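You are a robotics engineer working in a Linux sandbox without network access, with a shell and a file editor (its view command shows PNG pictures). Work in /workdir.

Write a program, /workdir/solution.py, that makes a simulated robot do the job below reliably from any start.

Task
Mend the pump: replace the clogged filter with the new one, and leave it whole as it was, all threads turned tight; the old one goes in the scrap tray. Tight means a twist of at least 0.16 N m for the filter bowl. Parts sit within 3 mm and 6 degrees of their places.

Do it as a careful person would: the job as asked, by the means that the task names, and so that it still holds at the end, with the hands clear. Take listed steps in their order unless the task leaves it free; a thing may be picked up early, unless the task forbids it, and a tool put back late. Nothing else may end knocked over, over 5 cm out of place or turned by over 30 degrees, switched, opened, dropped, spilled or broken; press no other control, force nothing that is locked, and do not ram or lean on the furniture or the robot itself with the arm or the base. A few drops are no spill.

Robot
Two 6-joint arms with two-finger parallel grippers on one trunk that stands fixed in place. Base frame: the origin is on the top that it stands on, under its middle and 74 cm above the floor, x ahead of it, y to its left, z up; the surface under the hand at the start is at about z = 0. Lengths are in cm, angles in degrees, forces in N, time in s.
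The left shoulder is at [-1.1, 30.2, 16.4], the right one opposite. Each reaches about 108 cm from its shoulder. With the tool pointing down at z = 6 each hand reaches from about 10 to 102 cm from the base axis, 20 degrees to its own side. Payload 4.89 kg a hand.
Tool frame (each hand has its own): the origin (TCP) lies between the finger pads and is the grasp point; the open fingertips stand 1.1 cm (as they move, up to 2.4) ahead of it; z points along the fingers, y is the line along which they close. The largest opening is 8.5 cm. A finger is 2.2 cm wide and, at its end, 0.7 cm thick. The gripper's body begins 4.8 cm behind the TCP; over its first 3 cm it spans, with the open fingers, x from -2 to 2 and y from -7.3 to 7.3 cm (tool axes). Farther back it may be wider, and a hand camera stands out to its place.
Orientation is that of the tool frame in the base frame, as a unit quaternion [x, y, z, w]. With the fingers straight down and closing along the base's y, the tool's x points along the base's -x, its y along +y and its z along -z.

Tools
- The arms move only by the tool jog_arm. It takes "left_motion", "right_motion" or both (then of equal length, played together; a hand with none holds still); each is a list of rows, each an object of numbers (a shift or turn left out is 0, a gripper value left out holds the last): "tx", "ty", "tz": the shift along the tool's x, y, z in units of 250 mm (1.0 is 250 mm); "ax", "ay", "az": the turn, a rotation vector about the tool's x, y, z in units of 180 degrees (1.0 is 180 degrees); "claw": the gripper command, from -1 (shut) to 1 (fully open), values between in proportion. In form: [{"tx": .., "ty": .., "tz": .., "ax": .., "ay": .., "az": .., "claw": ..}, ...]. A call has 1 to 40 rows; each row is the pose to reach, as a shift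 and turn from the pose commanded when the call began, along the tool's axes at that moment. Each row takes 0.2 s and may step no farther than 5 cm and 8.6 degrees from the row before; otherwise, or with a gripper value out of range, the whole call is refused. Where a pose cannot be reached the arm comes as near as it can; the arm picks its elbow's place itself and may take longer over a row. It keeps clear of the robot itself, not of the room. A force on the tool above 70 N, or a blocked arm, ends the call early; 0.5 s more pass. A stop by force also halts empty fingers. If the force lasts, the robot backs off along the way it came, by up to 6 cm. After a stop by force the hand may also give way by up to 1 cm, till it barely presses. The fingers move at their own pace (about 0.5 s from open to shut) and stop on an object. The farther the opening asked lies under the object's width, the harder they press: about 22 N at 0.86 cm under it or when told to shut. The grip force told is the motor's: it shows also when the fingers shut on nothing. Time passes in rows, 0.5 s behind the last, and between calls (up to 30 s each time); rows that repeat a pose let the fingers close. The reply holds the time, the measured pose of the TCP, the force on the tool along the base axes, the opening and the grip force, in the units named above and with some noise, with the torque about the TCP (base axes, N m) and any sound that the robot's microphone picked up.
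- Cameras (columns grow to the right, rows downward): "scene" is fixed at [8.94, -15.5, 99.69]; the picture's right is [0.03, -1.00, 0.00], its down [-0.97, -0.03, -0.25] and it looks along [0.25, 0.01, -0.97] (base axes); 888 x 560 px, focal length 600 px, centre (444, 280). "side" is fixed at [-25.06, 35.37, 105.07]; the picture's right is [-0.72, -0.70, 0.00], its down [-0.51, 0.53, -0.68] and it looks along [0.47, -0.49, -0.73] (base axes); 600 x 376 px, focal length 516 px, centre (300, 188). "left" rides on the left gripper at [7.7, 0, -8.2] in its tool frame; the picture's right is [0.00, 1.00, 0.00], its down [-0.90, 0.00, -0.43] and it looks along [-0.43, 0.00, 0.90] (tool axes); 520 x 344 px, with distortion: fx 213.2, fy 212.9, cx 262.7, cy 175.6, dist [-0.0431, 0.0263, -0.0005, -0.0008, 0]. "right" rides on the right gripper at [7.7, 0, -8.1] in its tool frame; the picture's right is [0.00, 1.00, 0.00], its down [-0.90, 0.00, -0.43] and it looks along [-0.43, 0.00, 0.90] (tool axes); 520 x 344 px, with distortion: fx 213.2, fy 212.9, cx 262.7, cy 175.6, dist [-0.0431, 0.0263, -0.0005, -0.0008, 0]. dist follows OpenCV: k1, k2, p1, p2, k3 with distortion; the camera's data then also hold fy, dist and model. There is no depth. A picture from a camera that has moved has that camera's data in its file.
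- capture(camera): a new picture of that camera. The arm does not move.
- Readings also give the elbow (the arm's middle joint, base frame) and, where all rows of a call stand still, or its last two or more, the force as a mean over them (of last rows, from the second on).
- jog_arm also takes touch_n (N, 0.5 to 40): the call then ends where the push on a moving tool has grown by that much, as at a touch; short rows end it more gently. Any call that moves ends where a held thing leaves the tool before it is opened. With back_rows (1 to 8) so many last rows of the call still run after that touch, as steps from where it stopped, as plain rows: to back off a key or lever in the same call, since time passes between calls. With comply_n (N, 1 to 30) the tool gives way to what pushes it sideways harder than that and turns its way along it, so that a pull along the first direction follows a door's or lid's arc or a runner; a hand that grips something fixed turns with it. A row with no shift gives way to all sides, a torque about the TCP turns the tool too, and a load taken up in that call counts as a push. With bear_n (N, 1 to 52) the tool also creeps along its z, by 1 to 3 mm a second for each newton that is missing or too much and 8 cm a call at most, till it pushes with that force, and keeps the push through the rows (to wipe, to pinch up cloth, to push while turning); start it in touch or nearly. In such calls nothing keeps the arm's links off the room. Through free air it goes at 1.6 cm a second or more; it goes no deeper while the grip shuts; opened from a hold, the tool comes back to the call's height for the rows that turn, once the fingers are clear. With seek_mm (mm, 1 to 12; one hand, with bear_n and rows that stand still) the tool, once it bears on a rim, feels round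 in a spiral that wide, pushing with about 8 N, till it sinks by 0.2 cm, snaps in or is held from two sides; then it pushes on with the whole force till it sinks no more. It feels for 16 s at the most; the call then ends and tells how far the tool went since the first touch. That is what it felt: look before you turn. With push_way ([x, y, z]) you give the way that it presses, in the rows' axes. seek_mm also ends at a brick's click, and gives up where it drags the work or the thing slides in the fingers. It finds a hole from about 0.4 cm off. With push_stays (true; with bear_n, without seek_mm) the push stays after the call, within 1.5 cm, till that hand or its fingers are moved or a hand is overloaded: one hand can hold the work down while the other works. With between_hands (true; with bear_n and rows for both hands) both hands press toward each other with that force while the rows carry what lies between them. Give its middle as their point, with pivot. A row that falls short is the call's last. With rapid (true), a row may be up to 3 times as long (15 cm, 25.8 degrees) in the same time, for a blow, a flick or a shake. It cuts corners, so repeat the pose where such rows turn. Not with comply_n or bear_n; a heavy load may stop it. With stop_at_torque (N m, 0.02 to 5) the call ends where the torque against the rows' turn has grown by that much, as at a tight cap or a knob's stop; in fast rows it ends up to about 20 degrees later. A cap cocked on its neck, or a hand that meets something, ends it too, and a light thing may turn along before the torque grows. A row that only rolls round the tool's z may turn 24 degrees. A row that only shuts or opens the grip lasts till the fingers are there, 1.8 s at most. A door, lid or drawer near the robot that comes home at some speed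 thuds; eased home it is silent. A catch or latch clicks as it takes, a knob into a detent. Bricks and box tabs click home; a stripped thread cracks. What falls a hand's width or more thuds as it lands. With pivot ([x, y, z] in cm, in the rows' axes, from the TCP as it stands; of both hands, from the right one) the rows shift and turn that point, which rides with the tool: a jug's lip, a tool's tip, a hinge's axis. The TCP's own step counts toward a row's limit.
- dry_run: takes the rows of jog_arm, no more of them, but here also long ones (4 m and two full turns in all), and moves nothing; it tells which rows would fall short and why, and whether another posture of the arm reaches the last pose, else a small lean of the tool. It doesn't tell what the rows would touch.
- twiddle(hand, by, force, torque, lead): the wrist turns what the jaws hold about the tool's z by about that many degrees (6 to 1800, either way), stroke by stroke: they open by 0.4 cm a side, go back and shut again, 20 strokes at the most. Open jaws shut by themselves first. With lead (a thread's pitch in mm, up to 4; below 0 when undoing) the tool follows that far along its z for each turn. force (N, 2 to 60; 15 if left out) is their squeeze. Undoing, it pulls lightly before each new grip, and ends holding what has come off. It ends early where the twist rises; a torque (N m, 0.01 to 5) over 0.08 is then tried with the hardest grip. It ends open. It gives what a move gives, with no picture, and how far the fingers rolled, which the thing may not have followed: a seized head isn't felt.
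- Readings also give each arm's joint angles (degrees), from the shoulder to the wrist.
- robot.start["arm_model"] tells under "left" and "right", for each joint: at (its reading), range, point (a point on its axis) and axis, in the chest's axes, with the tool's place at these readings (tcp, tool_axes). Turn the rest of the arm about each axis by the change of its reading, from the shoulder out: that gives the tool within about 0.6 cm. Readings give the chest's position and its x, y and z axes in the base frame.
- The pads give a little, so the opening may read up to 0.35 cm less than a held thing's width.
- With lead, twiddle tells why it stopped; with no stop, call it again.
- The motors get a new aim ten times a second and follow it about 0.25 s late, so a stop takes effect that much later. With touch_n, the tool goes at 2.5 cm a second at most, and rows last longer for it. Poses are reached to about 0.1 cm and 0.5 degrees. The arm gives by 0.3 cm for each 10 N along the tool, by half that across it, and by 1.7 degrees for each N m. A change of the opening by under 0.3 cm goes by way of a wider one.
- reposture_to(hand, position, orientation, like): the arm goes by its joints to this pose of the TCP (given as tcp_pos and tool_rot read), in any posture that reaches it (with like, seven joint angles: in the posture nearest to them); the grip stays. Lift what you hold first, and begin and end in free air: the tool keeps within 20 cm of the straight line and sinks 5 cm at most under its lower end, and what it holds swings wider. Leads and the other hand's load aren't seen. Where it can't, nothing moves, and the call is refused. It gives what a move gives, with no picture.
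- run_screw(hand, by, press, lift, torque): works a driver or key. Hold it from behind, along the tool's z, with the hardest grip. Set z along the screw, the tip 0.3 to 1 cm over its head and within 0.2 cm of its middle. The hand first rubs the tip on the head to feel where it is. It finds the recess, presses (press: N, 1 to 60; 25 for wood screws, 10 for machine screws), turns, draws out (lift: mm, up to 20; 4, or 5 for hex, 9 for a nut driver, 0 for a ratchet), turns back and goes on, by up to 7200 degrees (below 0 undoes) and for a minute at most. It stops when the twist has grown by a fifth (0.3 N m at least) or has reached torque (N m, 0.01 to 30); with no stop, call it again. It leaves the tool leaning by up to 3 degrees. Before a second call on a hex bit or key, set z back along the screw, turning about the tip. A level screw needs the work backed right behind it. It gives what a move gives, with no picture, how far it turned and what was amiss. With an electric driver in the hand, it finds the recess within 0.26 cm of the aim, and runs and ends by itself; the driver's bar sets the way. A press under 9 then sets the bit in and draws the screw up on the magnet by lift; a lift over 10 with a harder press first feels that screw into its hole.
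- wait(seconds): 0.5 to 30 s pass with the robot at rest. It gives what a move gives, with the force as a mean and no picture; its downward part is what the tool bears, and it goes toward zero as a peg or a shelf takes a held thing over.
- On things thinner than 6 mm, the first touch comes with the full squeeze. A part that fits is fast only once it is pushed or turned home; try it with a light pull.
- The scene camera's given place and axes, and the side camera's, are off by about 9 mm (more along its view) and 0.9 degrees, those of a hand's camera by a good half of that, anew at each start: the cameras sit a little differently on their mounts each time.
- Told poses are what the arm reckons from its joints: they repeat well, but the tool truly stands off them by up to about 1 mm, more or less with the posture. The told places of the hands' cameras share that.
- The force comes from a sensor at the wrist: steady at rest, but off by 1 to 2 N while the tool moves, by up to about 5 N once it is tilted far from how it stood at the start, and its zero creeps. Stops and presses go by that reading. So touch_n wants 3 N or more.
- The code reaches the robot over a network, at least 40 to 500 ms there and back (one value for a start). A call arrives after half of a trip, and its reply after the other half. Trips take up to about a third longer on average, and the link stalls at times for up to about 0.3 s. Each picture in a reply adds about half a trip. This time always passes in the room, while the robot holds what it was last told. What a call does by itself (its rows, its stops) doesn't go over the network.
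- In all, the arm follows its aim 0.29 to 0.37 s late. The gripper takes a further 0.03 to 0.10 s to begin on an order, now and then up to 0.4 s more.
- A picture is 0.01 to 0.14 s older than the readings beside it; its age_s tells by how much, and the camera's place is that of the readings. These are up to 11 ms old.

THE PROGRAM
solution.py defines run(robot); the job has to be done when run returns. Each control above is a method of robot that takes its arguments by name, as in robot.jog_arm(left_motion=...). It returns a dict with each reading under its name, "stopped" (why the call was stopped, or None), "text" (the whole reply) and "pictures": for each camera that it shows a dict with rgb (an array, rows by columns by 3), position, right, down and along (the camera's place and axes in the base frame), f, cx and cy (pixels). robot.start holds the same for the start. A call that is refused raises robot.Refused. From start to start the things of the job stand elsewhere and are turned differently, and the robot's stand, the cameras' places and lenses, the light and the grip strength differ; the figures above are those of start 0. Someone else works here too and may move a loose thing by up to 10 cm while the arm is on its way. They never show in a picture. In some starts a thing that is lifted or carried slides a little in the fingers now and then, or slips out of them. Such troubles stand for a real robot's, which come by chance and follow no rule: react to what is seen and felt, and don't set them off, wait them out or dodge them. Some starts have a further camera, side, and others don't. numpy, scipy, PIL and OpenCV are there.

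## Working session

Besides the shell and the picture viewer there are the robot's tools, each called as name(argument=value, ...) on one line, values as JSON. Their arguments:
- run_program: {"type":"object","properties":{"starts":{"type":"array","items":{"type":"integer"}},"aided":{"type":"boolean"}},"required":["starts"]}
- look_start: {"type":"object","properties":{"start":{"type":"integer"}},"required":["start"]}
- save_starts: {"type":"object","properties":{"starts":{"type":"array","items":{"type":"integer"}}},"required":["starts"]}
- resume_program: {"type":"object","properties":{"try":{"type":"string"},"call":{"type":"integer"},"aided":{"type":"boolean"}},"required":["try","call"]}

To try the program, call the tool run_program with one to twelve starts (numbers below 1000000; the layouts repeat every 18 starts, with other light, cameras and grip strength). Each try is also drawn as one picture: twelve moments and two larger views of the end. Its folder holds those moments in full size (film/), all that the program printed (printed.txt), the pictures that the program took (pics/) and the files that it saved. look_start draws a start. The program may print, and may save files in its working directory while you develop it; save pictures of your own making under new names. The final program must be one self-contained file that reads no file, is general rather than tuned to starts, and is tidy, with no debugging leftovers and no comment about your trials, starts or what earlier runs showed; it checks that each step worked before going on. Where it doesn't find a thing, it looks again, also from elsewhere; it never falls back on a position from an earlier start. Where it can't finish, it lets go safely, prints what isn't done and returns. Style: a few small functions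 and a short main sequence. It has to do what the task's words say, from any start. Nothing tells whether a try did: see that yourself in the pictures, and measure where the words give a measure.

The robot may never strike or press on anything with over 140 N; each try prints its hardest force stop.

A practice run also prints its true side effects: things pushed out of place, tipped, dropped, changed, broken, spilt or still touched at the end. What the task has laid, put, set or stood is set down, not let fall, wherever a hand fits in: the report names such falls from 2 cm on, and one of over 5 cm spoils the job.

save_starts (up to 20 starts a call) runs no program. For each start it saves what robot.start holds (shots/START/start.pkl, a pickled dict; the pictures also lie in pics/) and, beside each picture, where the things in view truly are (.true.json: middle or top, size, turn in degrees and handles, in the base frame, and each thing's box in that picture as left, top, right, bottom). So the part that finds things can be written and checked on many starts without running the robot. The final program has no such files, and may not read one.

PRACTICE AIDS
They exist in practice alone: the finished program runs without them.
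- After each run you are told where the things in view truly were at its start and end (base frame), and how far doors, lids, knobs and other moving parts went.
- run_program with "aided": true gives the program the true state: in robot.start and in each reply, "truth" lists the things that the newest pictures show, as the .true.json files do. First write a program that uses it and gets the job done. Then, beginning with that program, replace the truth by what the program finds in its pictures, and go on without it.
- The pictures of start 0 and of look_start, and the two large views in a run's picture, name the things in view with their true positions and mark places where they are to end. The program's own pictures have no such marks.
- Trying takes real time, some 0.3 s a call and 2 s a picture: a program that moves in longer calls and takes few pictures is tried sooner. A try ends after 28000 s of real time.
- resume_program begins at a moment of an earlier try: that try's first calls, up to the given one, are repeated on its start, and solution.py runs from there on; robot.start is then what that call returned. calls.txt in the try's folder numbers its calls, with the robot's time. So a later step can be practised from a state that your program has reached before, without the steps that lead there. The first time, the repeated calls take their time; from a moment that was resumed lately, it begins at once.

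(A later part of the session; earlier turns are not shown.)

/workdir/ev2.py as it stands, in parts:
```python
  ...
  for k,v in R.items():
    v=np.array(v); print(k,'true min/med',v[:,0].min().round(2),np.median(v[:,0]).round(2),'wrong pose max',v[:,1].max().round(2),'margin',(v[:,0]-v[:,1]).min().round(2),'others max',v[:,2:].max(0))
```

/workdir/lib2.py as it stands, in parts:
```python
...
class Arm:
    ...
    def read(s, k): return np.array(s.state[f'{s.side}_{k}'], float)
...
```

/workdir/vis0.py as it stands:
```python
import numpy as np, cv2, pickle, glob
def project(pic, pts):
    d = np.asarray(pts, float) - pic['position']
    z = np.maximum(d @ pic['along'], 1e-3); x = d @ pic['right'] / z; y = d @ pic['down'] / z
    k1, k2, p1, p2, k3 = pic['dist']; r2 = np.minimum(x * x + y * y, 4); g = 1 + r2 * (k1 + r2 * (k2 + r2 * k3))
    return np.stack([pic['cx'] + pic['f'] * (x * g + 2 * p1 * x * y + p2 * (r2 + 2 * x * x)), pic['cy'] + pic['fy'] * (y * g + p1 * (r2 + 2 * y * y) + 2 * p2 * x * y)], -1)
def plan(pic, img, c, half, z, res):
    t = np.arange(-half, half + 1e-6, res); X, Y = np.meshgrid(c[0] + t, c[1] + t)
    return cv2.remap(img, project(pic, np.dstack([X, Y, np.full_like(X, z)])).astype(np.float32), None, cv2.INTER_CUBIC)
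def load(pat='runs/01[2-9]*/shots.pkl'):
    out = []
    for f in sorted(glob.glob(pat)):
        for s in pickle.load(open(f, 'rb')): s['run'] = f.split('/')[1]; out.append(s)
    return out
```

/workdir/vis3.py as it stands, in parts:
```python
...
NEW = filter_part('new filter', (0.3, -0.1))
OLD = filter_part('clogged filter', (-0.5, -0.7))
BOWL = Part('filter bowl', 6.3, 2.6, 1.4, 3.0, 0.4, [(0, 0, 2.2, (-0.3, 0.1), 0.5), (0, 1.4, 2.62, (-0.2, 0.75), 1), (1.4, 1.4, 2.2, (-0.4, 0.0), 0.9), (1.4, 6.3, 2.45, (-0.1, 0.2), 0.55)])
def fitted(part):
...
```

```bash
cd /workdir && cat > vis4.py <<'E'
import numpy as np, cv2
from collections import namedtuple
from vis0 import project
Part = namedtuple('Part', 'name length radius mark seat grey pieces')
Seen = namedtuple('Seen', 'score middle axis')
UP = np.array([0., 0., 1.])
def filter_part(name, pleats):
    cap, bore = (-0.1, 0, 0), (-1.1, -0.05, -0.05)
    return Part(name, 4.4, 1.4, 4.4, 3.9, 1.0, [(0, 0, 0.62, bore, 1), (0, 0.3, 1.4, cap, 1), (0.3, 4.1, 1.38, pleats, 1), (4.1, 4.4, 1.4, cap, 1), (4.4, 4.4, 0.62, bore, 1)])
NEW = filter_part('new filter', (0.3, -0.04, -0.05))
OLD = filter_part('clogged filter', (-0.5, -0.39, -0.29))
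BOWL = Part('filter bowl', 6.3, 2.6, 1.4, 3.0, 0.25, [(0, 0, 2.2, (-0.3, 0, 0.1), 0.5), (0, 1.4, 2.62, (-0.3, 0.32, 0.29), 1), (1.4, 1.4, 2.2, (-0.4, 0, -0.1), 0.9), (1.4, 6.3, 2.45, (-0.1, 0.02, 0.28), 0.65)])
def shades(rgb):
    c = np.log(cv2.GaussianBlur(rgb / np.median(rgb[:230], axis=(0, 1)), (0, 0), 0.6) + 0.15)
    return np.dstack([c.mean(2), c[..., 2] - c[..., 1], 0.3 * np.tanh((c[..., 1] - c[..., 0]) / 0.1)]).astype(np.float32)
def plan_view(pic, image, centre, n, res):
    t = np.arange(-n, n + 1) * res
    x, y = np.meshgrid(centre[0] + t, centre[1] + t)
    return cv2.remap(image, project(pic, np.dstack([x, y, np.full_like(x, centre[2])])).astype(np.float32), None, cv2.INTER_LINEAR, borderMode=cv2.BORDER_REPLICATE)
RING = np.c_[np.cos(np.arange(32) * np.pi / 16), np.sin(np.arange(32) * np.pi / 16)]
def sketch(part, middle, axis, eye, level, res, ground=0):
    foot = middle - axis * part.length / 2
    ring = RING @ np.linalg.svd(axis[None])[2][1:]
    outlines = []
    for lo, hi, radius, shade, opacity in sorted(part.pieces, key=lambda p: -abs((p[0] + p[1]) / 2 - (eye - foot) @ axis)):
        rays = np.vstack([foot + axis * h + ring * radius for h in (lo, hi)]) - eye
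        points = eye + rays * ((level - eye[2]) / rays[:, 2:]) - middle
        outlines.append((points[:, :2] / res, shade, opacity))
    n = int(max(np.abs(o[0]).max() for o in outlines) + 0.8 / res) + 1
    canvas = np.full((2 * n + 1, 2 * n + 1, 3), ground, np.float32); cover = np.zeros(canvas.shape[:2], np.float32)
    for points, shade, opacity in outlines:
        fine = np.zeros((4 * (2 * n + 1),) * 2, np.uint8)
        cv2.fillConvexPoly(fine, cv2.convexHull(np.round(((points + n) * 4 + 1.5) * 16).astype(np.int32)), 255, shift=4)
        inside = cv2.resize(fine, cover.shape, interpolation=cv2.INTER_AREA) / np.float32(255)
        canvas += (np.float32(shade) - canvas) * (inside * opacity)[..., None]
        cover = np.maximum(cover, inside)
    window = (cv2.GaussianBlur(cover, (0, 0), 0.3 / res) > 0.05).astype(np.float32)
    return cv2.GaussianBlur(canvas, (0, 0), 0.8), window / window.sum()
SIG=[0.6]
def bandpass(im, res):
    im = cv2.GaussianBlur(im, (0, 0), 0.1 / res)
    im[..., 0] -= cv2.GaussianBlur(im[..., 0], (0, 0), SIG[0] / res)
    return im
def match(pic, part, middle, axis, reach):
    eye = pic['position']
    level = middle[2] + abs(axis[2]) * (part.mark - part.length / 2)
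    res = max((middle - eye) @ pic['along'], 15) / pic['f']
    ground = np.median(plan_view(pic, pic['shades'], middle, 6, 0.8), axis=(0, 1)) * [0, 1, 1]
    model, window = sketch(part, middle, axis, eye, level, res, ground)
    m = int(reach / res) + 2
    view = plan_view(pic, pic['shades'], [*middle[:2], level], len(window) // 2 + m, res)
    view, model = bandpass(view, res), bandpass(model, res)
    both = spread = 0
    for k, weight in enumerate((part.grey, 1.5, 1)):
        v, t = view[..., k] * weight, model[..., k] * weight
        t = t - (t * window).sum()
        both += cv2.matchTemplate(v, t * window, cv2.TM_CCORR)
        spread += cv2.matchTemplate(v * v, window, cv2.TM_CCORR) - cv2.matchTemplate(v, window, cv2.TM_CCORR) ** 2 + (t * t * window).sum()
    score = 2 * both / spread
    r, c = np.array(np.unravel_index(score[1:-1, 1:-1].argmax(), (2 * m - 1, 2 * m - 1))) + 1
    top = lambda a, b, c: np.clip((a - c) / min(2 * (a - 2 * b + c), -1e-9), -0.5, 0.5)
    shift = np.array([c + top(*score[r, c - 1:c + 2]) - m, r + top(*score[r - 1:r + 2, c]) - m, 0]) * res
    return Seen(float(score[r, c]), middle + shift, axis)
def level_axis(deg): return np.array([np.cos(np.radians(deg)), np.sin(np.radians(deg)), 0])
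def loose_poses(part, step=15):
    poses = [(part.length / 2, UP)] + [(part.radius, level_axis(a)) for a in range(0, 360 if part is BOWL else 180, step)]
    return poses + [(part.length / 2, -UP)] * (part is BOWL)
def best_pose(pic, part, xy, reach, poses):
    seen = max((match(pic, part, np.r_[xy, z], axis, reach) for z, axis in poses), key=lambda s: s.score)
    for _ in range(2): seen = match(pic, part, seen.middle, seen.axis, 0.7)
    return seen
def search(pic, part, poses):
    tiles = np.mgrid[12:49:9, -52:30:9].reshape(2, -1).T
    pix = project(pic, np.c_[tiles, np.full(len(tiles), 3)])
    tiles = tiles[(np.abs(pix - [260, 120]) < [270, 130]).all(1)]
    found = sorted((best_pose(pic, part, xy, 4.6, poses) for xy in tiles), key=lambda s: -s.score)
    return [s for i, s in enumerate(found) if all(np.linalg.norm(s.middle - o.middle) > 5 for o in found[:i])]
E
cat > ev4.py <<'E'
from vis0 import *
import vis4
from vis4 import *
from scipy.spatial.transform import Rotation as Rot
import time,sys,collections
np.set_printoptions(linewidth=250, precision=2, suppress=True)
S=load(); P={p.name:p for p in (NEW,OLD,BOWL)}
R=collections.defaultdict(list); E=collections.defaultdict(list)
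for s in S:
    pic=s['pic']; pic['shades']=shades(pic['rgb'])
    if s['tag'] in ('collar','bowl','old') or s['tag'].startswith(('look','lying')):
        n={'collar':'filter bowl','bowl':'filter bowl','old':'clogged filter'}.get(s['tag'],s['tag'].split(' ',1)[-1])
        t=s['truth'][n]; c=np.array(t['centre']); part=P[n]; on=c[2]>5
        if np.linalg.norm(c[:2]-s['pos'][:2])>3: continue
        U=lambda p:[(on*p.seat+p.length/2,UP)]
        up=best_pose(pic,part,c[:2],3,U(part)); ly=best_pose(pic,part,c[:2],3,loose_poses(part)[1:])
        oth=[best_pose(pic,p,c[:2],3,U(p)+([] if on else loose_poses(p)[1:])).score for p in P.values() if p.name!=n]
        tr,wr=(ly,up) if t['tilt']>20 else (up,ly)
        R[(n,t['tilt']>20,on)].append([tr.score,wr.score,*oth])
        E[s['run']].append((s['tag'],tr.middle-c,Rot.from_quat(s['rot'])))
for k,v in R.items():
    v=np.array(v); print(k,'true min/med',v[:,0].min().round(2),np.median(v[:,0]).round(2),'wrong pose max',v[:,1].max().round(2),'margin',(v[:,0]-v[:,1]).min().round(2),'others max',v[:,2:].max(0),'margin',(v[:,:1]-v[:,2:]).min(0))
for run,v in E.items():
    loc=lambda tag:[r.inv().apply(e)[:2] for t,e,r in v if t==tag]; wo=lambda tag:np.mean([e[:2] for t,e,r in v if t==tag],0)
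    cal=np.mean(loc('old'),0)
    print(run[-2:],'axis collar-old',wo('collar')-wo('old'),'cal',cal,'cal collar',np.mean(loc('collar'),0)-cal,' resid',[(t[:10],(r.inv().apply(e)[:2]-cal).round(1).tolist()) for t,e,r in v if t.startswith(('look n','bowl','lying f'))])
def rep(s,part,poses):
    t0=time.time(); f=search(s['pic'],part,poses); t=s['truth'][part.name]; c=np.array(t['centre'])
    ok=[np.linalg.norm((x.middle-c)[:2])<2 for x in f]
    return f"{f[ok.index(True)].score if any(ok) else 0:.2f}/{f[ok.index(False)].score:.2f}"
print('mounted',[rep(s,BOWL,[(6.15,UP)]) for s in S if s['tag']=='over'])
print('new',[rep(s,NEW,loose_poses(NEW,30)) for s in S if s['tag']=='over'])
for p in (NEW,OLD,BOWL): print(p.name,[rep(s,p,loose_poses(p,30)) for s in S if s['tag']=='over2'])
E
python ev4.py
```

```text
('filter bowl', False, np.True_) true min/med 0.52 0.61 wrong pose max 0.56 margin 0.03 others max [0.42 0.49] margin [0.17 0.03]
('filter bowl', False, np.False_) true min/med 0.77 0.83 wrong pose max 0.45 margin 0.39 others max [0.25 0.43] margin [0.56 0.38]
('clogged filter', False, np.True_) true min/med 0.67 0.73 wrong pose max 0.56 margin 0.17 others max [0.55 0.28] margin [0.17 0.46]
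('filter bowl', True, np.False_) true min/med 0.84 0.89 wrong pose max 0.41 margin 0.43 others max [0.31 0.43] margin [0.57 0.45]
('clogged filter', True, np.False_) true min/med 0.87 0.9 wrong pose max 0.63 margin 0.29 others max [0.36 0.54] margin [0.58 0.38]
('new filter', False, np.False_) true min/med 0.81 0.85 wrong pose max 0.72 margin 0.11 others max [0.55 0.27] margin [0.31 0.56]
('new filter', True, np.False_) true min/med 0.47 0.74 wrong pose max 0.54 margin 0.08 others max [0.31 0.28] margin [0.16 0.21]
20 axis collar-old [-0.02  0.09] cal [-0.54 -0.16] cal collar [0.13 0.01]  resid [('bowl', [0.1, 0.1]), ('lying filt', [0.0, -0.0]), ('lying filt', [-0.1, 0.1]), ('look new f', [0.1, -0.2])]
25 axis collar-old [-0.05  0.06] cal [-0.31 -0.25] cal collar [-0.09 -0.04]  resid [('bowl', [-0.0, 0.1]), ('lying filt', [0.2, -0.2]), ('lying filt', [-0.3, -0.0]), ('look new f', [0.0, -0.1])]
27 axis collar-old [-0.09  0.08] cal [-0.61  0.45] cal collar [ 0.13 -0.02]  resid [('bowl', [0.2, -0.0]), ('lying filt', [-0.2, 0.2]), ('lying filt', [-0.2, 0.0]), ('look new f', [0.0, -0.0]), ('look new f', [0.0, -0.1])]
18 axis collar-old [-0.04  0.05] cal [ 0.65 -0.12] cal collar [-0.12 -0.05]  resid [('bowl', [-0.0, -0.0]), ('lying filt', [0.1, -0.5]), ('lying filt', [-0.2, 0.1]), ('look new f', [0.0, -0.1])]
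19 axis collar-old [-0.05  0.09] cal [-0.18  0.3 ] cal collar [ 0.05 -0.02]  resid [('bowl', [0.1, 0.1]), ('lying filt', [-0.3, 0.1]), ('lying filt', [0.2, -0.1])]
23 axis collar-old [-0.02  0.09] cal [-0.28  0.  ] cal collar [-0.13 -0.01]  resid [('bowl', [-0.2, 0.1]), ('lying filt', [-0.4, -0.1]), ('lying filt', [-0.2, 0.2])]
24 axis collar-old [-0.02  0.06] cal [-0.31 -0.15] cal collar [-0.05 -0.01]  resid [('bowl', [-0.2, -0.3]), ('lying filt', [-0.1, -0.0]), ('lying filt', [0.0, 0.2]), ('look new f', [-0.2, 0.1])]
26 axis collar-old [-0.07  0.09] cal [-0.08 -0.31] cal collar [ 0.1  -0.03]  resid [('bowl', [0.2, -0.0]), ('lying filt', [-0.1, 0.1]), ('lying filt', [0.1, -0.1]), ('look new f', [-0.0, -0.1])]
28 axis collar-old [-0.03  0.03] cal [-0.16 -0.04] cal collar [-0.01  0.  ]  resid [('bowl', [-0.2, -0.0]), ('lying filt', [-0.1, 0.1]), ('lying filt', [-0.0, 0.0])]
34 axis collar-old [-0.02  0.08] cal [0.03 0.14] cal collar [ 0.02 -0.03]  resid [('bowl', [0.1, 0.0]), ('lying filt', [-0.1, -0.0]), ('lying filt', [0.0, -0.1]), ('look new f', [0.1, -0.1])]
35 axis collar-old [-0.04  0.08] cal [-0.13 -0.05] cal collar [ 0.06 -0.03]  resid [('bowl', [-0.0, -0.1]), ('lying filt', [0.0, 0.2]), ('lying filt', [0.1, 0.3])]
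mounted ['0.63/0.27', '0.64/0.29', '0.65/0.30', '0.62/0.26', '0.61/0.26', '0.65/0.29', '0.60/0.28', '0.60/0.32', '0.61/0.30', '0.63/0.30', '0.64/0.29']
new ['0.81/0.50', '0.78/0.52', '0.75/0.51', '0.68/0.54', '0.66/0.53', '0.68/0.51', '0.83/0.49', '0.76/0.49', '0.79/0.49', '0.73/0.50', '0.48/0.48']
new filter ['0.82/0.50', '0.80/0.49', '0.77/0.55', '0.82/0.51', '0.67/0.52', '0.67/0.50', '0.74/0.48', '0.70/0.46', '0.80/0.49', '0.75/0.48', '0.46/0.49']
clogged filter ['0.84/0.52', '0.81/0.51', '0.93/0.51', '0.82/0.47', '0.92/0.53', '0.86/0.59', '0.91/0.53', '0.89/0.52', '0.87/0.80', '0.91/0.48', '0.81/0.52']
filter bowl ['0.84/0.68', '0.80/0.77', '0.84/0.78', '0.00/0.66', '0.87/0.82', '0.83/0.64', '0.84/0.84', '0.82/0.79', '0.90/0.65', '0.82/0.83', '0.90/0.65']
```

```bash
cd /workdir && cat > /tmp/v.py <<'E'
import sys; sys.path.insert(0,'/workdir')
from vis0 import *
from vis4 import *
S=load(); ims=[]
for s in [s for s in S if s['tag']=='over2'][1:10]:
    pic=s['pic']; pic['shades']=shades(pic['rgb']); im=pic['rgb'][...,::-1].copy()
    for k,f in enumerate(search(pic,BOWL,loose_poses(BOWL,30))[:3]):
        a,b=project(pic,[f.middle-f.axis*3,f.middle+f.axis*3]).astype(int); cv2.arrowedLine(im,tuple(a.tolist()),tuple(b.tolist()),(0,255,255),1); cv2.putText(im,f'{f.score:.2f}',tuple((b+[5,0]).tolist()),0,0.4,(0,255,0))
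    ims.append(im)
cv2.imwrite('my/a.png',np.vstack([np.hstack(ims[i:i+3]) for i in (0,3,6)]))
E
python /tmp/v.py
```

```text
(no output)
```

View /workdir/my/a.png

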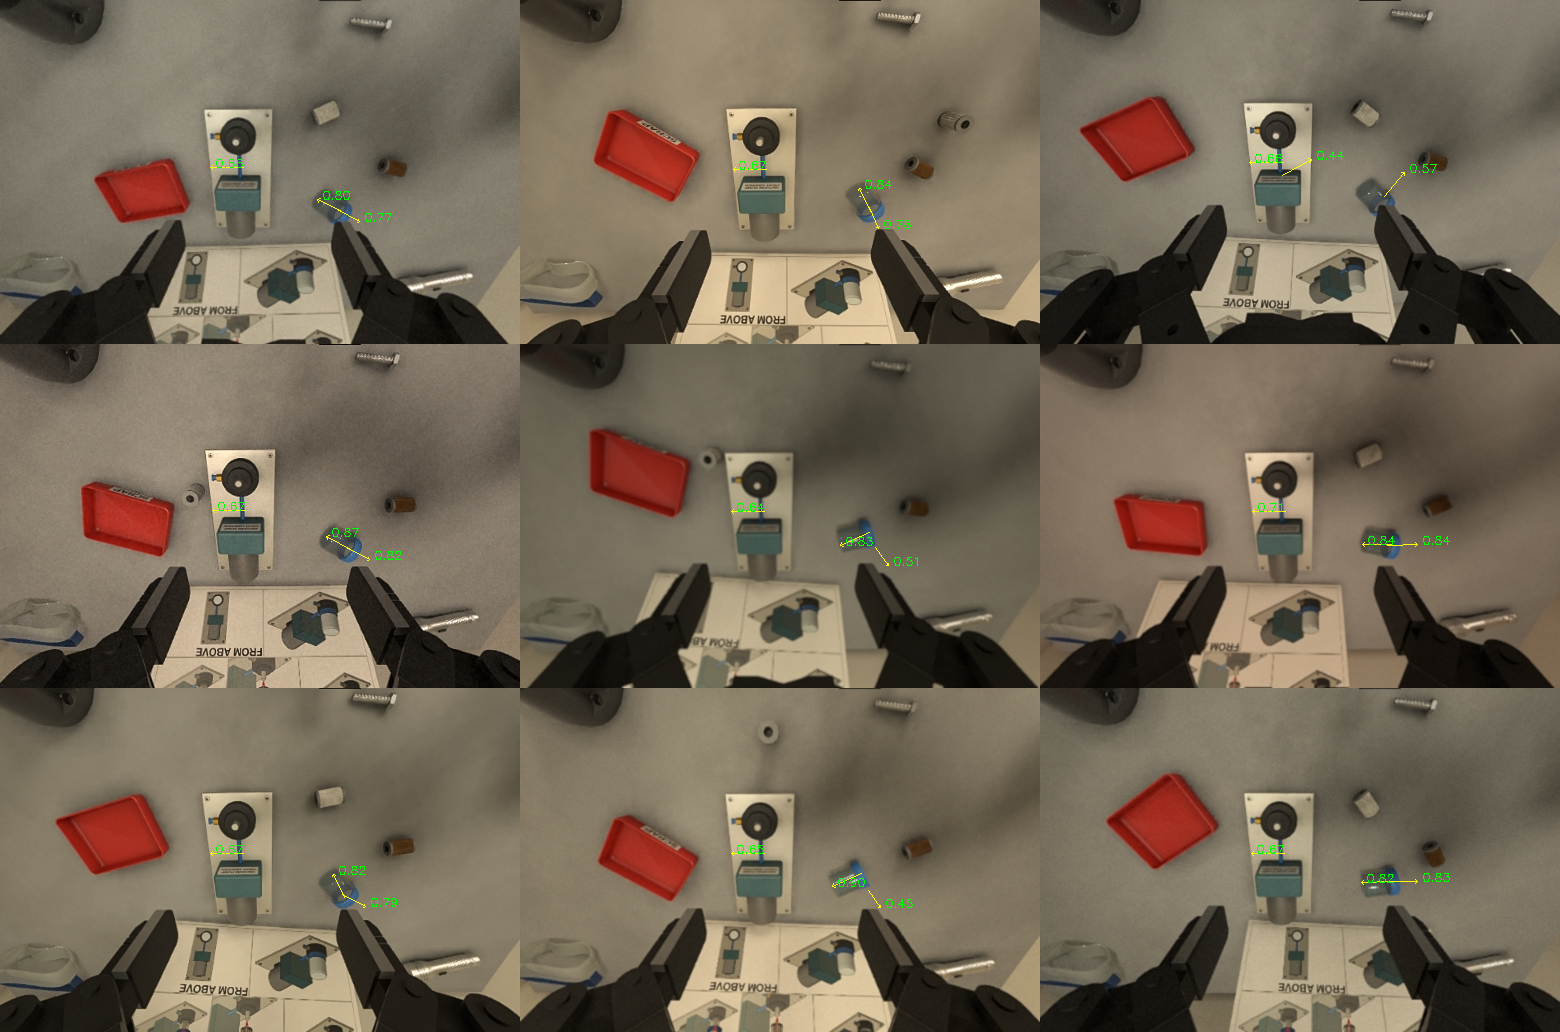

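```bash
cd /workdir && python - <<'E'
s=open('vis4.py').read()
old=s[s.index("    view, model = bandpass(view, res)"):s.index("    r, c = np.array")]
new='''    weights = np.float32([part.grey, 1.5, 1])
    view, model = (bandpass(np.float32(image - ground), res) * weights for image in (view, model))
    weighted = model * window[..., None]
    score = 2 * cv2.matchTemplate(view, weighted, cv2.TM_CCORR) / (cv2.matchTemplate((view ** 2).sum(2), window, cv2.TM_CCORR) + (model * weighted).sum())
'''
open('vis4.py','w').write(s.replace(old,new))
E
python ev4.py | cut -c1-220
```

```text
('filter bowl', False, np.True_) true min/med 0.57 0.71 wrong pose max 0.59 margin 0.08 others max [0.33 0.35] margin [0.27 0.23]
('filter bowl', False, np.False_) true min/med 0.83 0.91 wrong pose max 0.6 margin 0.29 others max [0.26 0.17] margin [0.62 0.66]
('clogged filter', False, np.True_) true min/med 0.69 0.76 wrong pose max 0.74 margin 0.04 others max [0.56 0.38] margin [0.22 0.31]
('filter bowl', True, np.False_) true min/med 0.9 0.94 wrong pose max 0.64 margin 0.25 others max [0.39 0.17] margin [0.56 0.76]
('clogged filter', True, np.False_) true min/med 0.94 0.95 wrong pose max 0.72 margin 0.25 others max [0.33 0.64] margin [0.63 0.32]
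('new filter', False, np.False_) true min/med 0.75 0.84 wrong pose max 0.71 margin 0.12 others max [0.57 0.12] margin [0.25 0.63]
('new filter', True, np.False_) true min/med 0.44 0.76 wrong pose max 0.55 margin 0.09 others max [0.43 0.07] margin [0.02 0.42]
20 axis collar-old [0.   0.12] cal [-0.54 -0.15] cal collar [ 0.14 -0.01]  resid [('bowl', [0.1, 0.1]), ('lying filt', [0.0, -0.0]), ('lying filt', [-0.1, 0.1]), ('look new f', [0.1, -0.2])]
25 axis collar-old [-0.05  0.08] cal [-0.31 -0.24] cal collar [-0.11 -0.06]  resid [('bowl', [-0.0, 0.1]), ('lying filt', [0.2, -0.2]), ('lying filt', [-0.3, -0.1]), ('look new f', [0.0, -0.1])]
27 axis collar-old [-0.1   0.09] cal [-0.61  0.46] cal collar [ 0.11 -0.03]  resid [('bowl', [0.2, -0.0]), ('lying filt', [-0.2, 0.2]), ('lying filt', [-0.2, 0.0]), ('look new f', [0.0, -0.0]), ('look new f', [0.0, -0.1]
18 axis collar-old [-0.04  0.06] cal [ 0.65 -0.12] cal collar [-0.14 -0.06]  resid [('bowl', [-0.0, -0.0]), ('lying filt', [0.1, -0.5]), ('lying filt', [-0.2, 0.1]), ('look new f', [0.0, -0.1])]
19 axis collar-old [-0.07  0.11] cal [-0.18  0.31] cal collar [ 0.02 -0.03]  resid [('bowl', [0.1, 0.1]), ('lying filt', [-0.3, 0.1]), ('lying filt', [0.2, -0.1])]
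23 axis collar-old [-0.02  0.1 ] cal [-0.28  0.01] cal collar [-0.16 -0.01]  resid [('bowl', [-0.2, 0.1]), ('lying filt', [-0.3, -0.1]), ('lying filt', [-0.2, 0.2])]
24 axis collar-old [-0.02  0.07] cal [-0.31 -0.15] cal collar [-0.09 -0.02]  resid [('bowl', [-0.2, -0.3]), ('lying filt', [-0.1, -0.0]), ('lying filt', [0.0, 0.2]), ('look new f', [-0.2, 0.1])]
26 axis collar-old [-0.08  0.11] cal [-0.08 -0.31] cal collar [ 0.08 -0.05]  resid [('bowl', [0.2, -0.0]), ('lying filt', [-0.1, 0.1]), ('lying filt', [0.1, -0.1]), ('look new f', [-0.0, -0.1])]
28 axis collar-old [-0.03  0.05] cal [-0.16 -0.04] cal collar [-0.03 -0.02]  resid [('bowl', [-0.2, -0.0]), ('lying filt', [-0.1, 0.1]), ('lying filt', [-0.0, 0.0])]
34 axis collar-old [-0.02  0.09] cal [0.03 0.14] cal collar [ 0.   -0.03]  resid [('bowl', [0.1, 0.0]), ('lying filt', [-0.1, -0.1]), ('lying filt', [0.0, -0.1]), ('look new f', [0.1, -0.1])]
35 axis collar-old [-0.04  0.1 ] cal [-0.13 -0.05] cal collar [ 0.04 -0.05]  resid [('bowl', [-0.0, -0.1]), ('lying filt', [0.0, 0.2]), ('lying filt', [0.1, 0.2])]
mounted ['0.83/0.50', '0.81/0.52', '0.84/0.52', '0.82/0.63', '0.82/0.55', '0.82/0.59', '0.77/0.42', '0.79/0.44', '0.78/0.50', '0.82/0.59', '0.82/0.58']
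new ['0.81/0.71', '0.78/0.52', '0.75/0.60', '0.68/0.55', '0.66/0.56', '0.67/0.62', '0.81/0.57', '0.76/0.57', '0.78/0.51', '0.73/0.51', '0.52/0.55']
new filter ['0.83/0.67', '0.82/0.53', '0.77/0.62', '0.80/0.55', '0.66/0.54', '0.66/0.61', '0.73/0.57', '0.71/0.58', '0.78/0.47', '0.74/0.49', '0.50/0.58']
clogged filter ['0.91/0.62', '0.89/0.59', '0.96/0.63', '0.90/0.56', '0.95/0.63', '0.93/0.64', '0.96/0.66', '0.94/0.64', '0.93/0.76', '0.95/0.63', '0.89/0.63']
filter bowl ['0.00/0.89', '0.88/0.67', '0.89/0.67', '0.62/0.61', '0.91/0.88', '0.87/0.60', '0.00/0.89', '0.89/0.66', '0.93/0.67', '0.88/0.88', '0.93/0.63']
```

```bash
cd /workdir && ls runs/013_start18 runs/013_start18/film && cat runs/013_start18/log.txt | head -20 && python -c "
import pickle,json
s=pickle.load(open('shots/0/start.pkl','rb'))
print(s.keys()); print(json.dumps(s['arm_model']['left'],default=lambda a:a.tolist())[:1200])
for n in range(18):
    try: s=pickle.load(open(f'shots/{n}/start.pkl','rb'))
    except Exception as e: print(n,e); continue
    print(n,s['left_tcp_pos'],s['right_tcp_pos'],s['pictures']['scene']['position'],s['left_joint angles'][0],s['left_joint angles'][-1], s['chest position'])
"
```

```text
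runs/013_start18:
calls.txt
film
film.png
log.txt
pics
printed.txt
shots.pkl
solution.py

runs/013_start18/film:
00_0s.png
01_11s.png
02_36s.png
03_50s.png
04_60s.png
05_76s.png
06_93s.png
07_105s.png
08_121s.png
09_136s.png
10_164s.png
11_182s.png
park [ 10.06 -17.09  72.04]
   [45 88s] filter bowl: [31.9, 7.9, 13.3]->[40.8, 2.8, 11.4] tilt 1->85 in hand [0.0, -0.1, 1.3]->[0.0, -0.0, 1.2] open 4.91->4.91
   [48 93s] filter bowl: [40.8, 2.7, 2.8]->[40.6, 2.5, 2.6] tilt 85->93 in hand [-0.0, 0.0, 1.2]->[-0.3, 0.0, 1.1] open 4.91->8.53
filter bowl {'name': 'filter bowl', 'centre': [40.6, 2.5, 2.6], 'size': [5.3, 5.2, 6.3], 'yaw': -45.0, 'tilt': 93, 'foot_top_z': [-0.2, 5.3]}
filter bowl {'name': 'filter bowl', 'centre': [40.6, 2.5, 2.6], 'size': [5.3, 5.2, 6.3], 'yaw': -45.0, 'tilt': 93, 'foot_top_z': [-0.2, 5.3]}
   [64 121s] clogged filter: [27.5, -16.1, 13.1]->[33.3, 13.2, 11.2] tilt 0->85 in hand [-0.0, 0.0, 1.6]->[-0.1, -0.0, 1.5] open 2.79->2.79
   [67 128s] clogged filter: [33.3, 13.3, 1.6]->[33.4, 13.1, 1.4] tilt 85->90 in hand [0.0, 0.0, 1.5]->[-0.2, 0.2, 1.5] open 2.79->8.53
clogged filter {'name': 'clogged filter', 'centre': [33.4, 13.1, 1.4], 'size': [2.8, 2.8, 4.4], 'yaw': 166.0, 'tilt': 90, 'foot_top_z': [-0.1, 3.0]}
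clogged filter {'name': 'clogged filter', 'centre': [33.4, 13.1, 1.4], 'size': [2.8, 2.8, 4.4], 'yaw': 166.0, 'tilt': 90, 'foot_top_z': [-0.1, 3.0]}
   [83 155s] new filter: [27.6, -3.2, 13.2]->[24.7, -1.0, 11.3] tilt 0->85 in hand [0.0, 0.0, 1.4]->[-0.0, -0.0, 1.5] open 2.75->2.75
   [86 162s] new filter: [24.7, -0.9, 1.6]->[24.7, -1.0, 1.4] tilt 85->90 in hand [0.1, -0.0, 1.4]->[-0.1, 0.0, 1.5] open 2.75->8.53
new filter {'name': 'new filter', 'centre': [24.7, -1.0, 1.4], 'size': [2.8, 2.8, 4.4], 'yaw': 146.0, 'tilt': 90, 'foot_top_z': [-0.6, 3.4]}
new filter {'name': 'new filter', 'centre': [24.7, -1.0, 1.4], 'size': [2.8, 2.8, 4.4], 'yaw': 146.0, 'tilt': 90, 'foot_top_z': [-0.6, 3.4]}
dict_keys(['stopped', 'text', 'time_s', 'left_tcp_pos', 'left_tool_rot', 'left_force', 'left_wrist_torque', 'left_opening', 'left_finger_force', 'left_joint angles', 'left_elbow', 'right_tcp_pos', 'right_tool_rot', 'right_force', 'right_wrist_torque', 'right_opening', 'right_finger_force', 'right_joint angles', 'right_elbow', 'chest position', 'chest axes', 'pictures', 'arm_model'])
{"at": [31.22, 24.01, 0.0, 63.78, 87.87, 90.0, 31.13], "range": [[-170.0, 170.0], [-95.0, 112.0], [0.0, 0.0], [2.0, 164.0], [-66.0, 273.0], [-170.0, 170.0], [-175.0, 175.0]], "point": [[6.0, 42.0, 0.0], [-1.15, 30.2, 0.0], [-1.15, 30.2, 0.0], [20.43, 32.44, 38.82], [53.93, 12.14, 40.33], [47.35, 1.27, 40.33], [55.91, -3.92, 30.35]], "axis": [[0.0, 0.0, -1.0], [0.5183, 0.8552, 0.0], [0.0, 0.0, 0.0], [0.5183, 0.8552, 0.0], [-0.5183, -0.8552, 0.0], [0.8552, -0.5183, 0.0014], [-0.0012, 0.0007, 1.0]], "slides": [false, false, false, false, false, false, false], "tcp": [55.93, -3.92, 16.14], "tool_axes": [[-1.0, 0.0015, -0.0012], [0.0015, 1.0, -0.0007], [0.0012, -0.0007, -1.0]]}
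0 [55.94, -3.95, 32.52] [48.53, -52.44, 27.09] [  8.94 -15.5   99.69] 31.2 31.1 [0.01, 0.0, 16.41]
1 [46.67, -8.59, 30.12] [45.78, -52.96, 30.62] [ -0.3    9.51 129.99] 39.3 39.2 [-0.02, 0.01, 16.4]
2 [47.26, -4.9, 27.46] [65.35, -28.2, 27.53] [ 6.17  6.62 97.51] 36.2 36.2 [0.02, -0.01, 16.39]
3 [47.0, -6.88, 28.09] [30.05, -77.39, 29.71] [-18.89  -4.65 141.2 ] 37.9 37.8 [-0.01, 0.01, 16.41]
4 [Errno 2] No such file or directory: 'shots/4/start.pkl'
5 [46.72, -8.42, 33.97] [30.53, -77.81, 33.15] [  9.44  -9.19 103.54] 39.1 39.1 [-0.02, -0.01, 16.41]
6 [38.67, -4.46, 32.36] [45.62, -58.54, 27.12] [ -7.85   1.93 128.87] 41.3 41.3 [0.0, -0.01, 16.38]
7 [47.52, 0.52, 28.19] [43.11, -61.97, 31.41] [  9.94 -16.06 101.68] 31.8 31.8 [0.0, -0.01, 16.39]
8 [38.54, -4.7, 31.64] [45.3, -61.89, 36.97] [ 51.92 -34.55 103.95] 41.5 41.5 [-0.01, -0.01, 16.41]
9 [46.76, -8.16, 35.81] [43.98, -59.44, 30.38] [ 12.27 -16.98 107.46] 38.9 38.9 [-0.01, -0.01, 16.39]
10 [38.48, -5.7, 28.43] [39.04, -59.29, 26.83] [ 33.12  -3.64 105.18] 42.3 42.4 [-0.02, 0.02, 16.4]
11 [56.03, -2.44, 30.98] [51.27, -56.64, 34.89] [ -3.15  -3.78 102.46] 30.1 30.0 [-0.0, 0.0, 16.41]
12 [47.27, -4.37, 29.59] [37.03, -50.21, 27.8] [  1.    15.24 125.39] 35.9 35.8 [0.01, 0.01, 16.42]
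13 [38.86, -2.07, 35.82] [44.97, -43.21, 33.11] [  7.61 -11.79 101.69] 39.3 39.2 [0.02, -0.0, 16.4]
14 [38.38, -6.13, 35.13] [45.53, -54.23, 30.54] [  8.62 -22.62  97.9 ] 42.7 42.7 [-0.01, 0.01, 16.4]
15 [38.41, -5.5, 30.34] [51.97, -60.01, 35.48] [ 8.05  1.63 99.55] 42.2 42.2 [-0.01, 0.01, 16.41]
16 [38.46, -5.56, 33.7] [36.64, -51.45, 34.47] [ -0.99 -14.49 107.1 ] 42.2 42.2 [0.0, -0.01, 16.39]
17 [47.05, -5.83, 27.12] [38.4, -57.11, 31.49] [  5.06 -41.12 103.14] 37.1 37.0 [-0.01, 0.0, 16.4]
```

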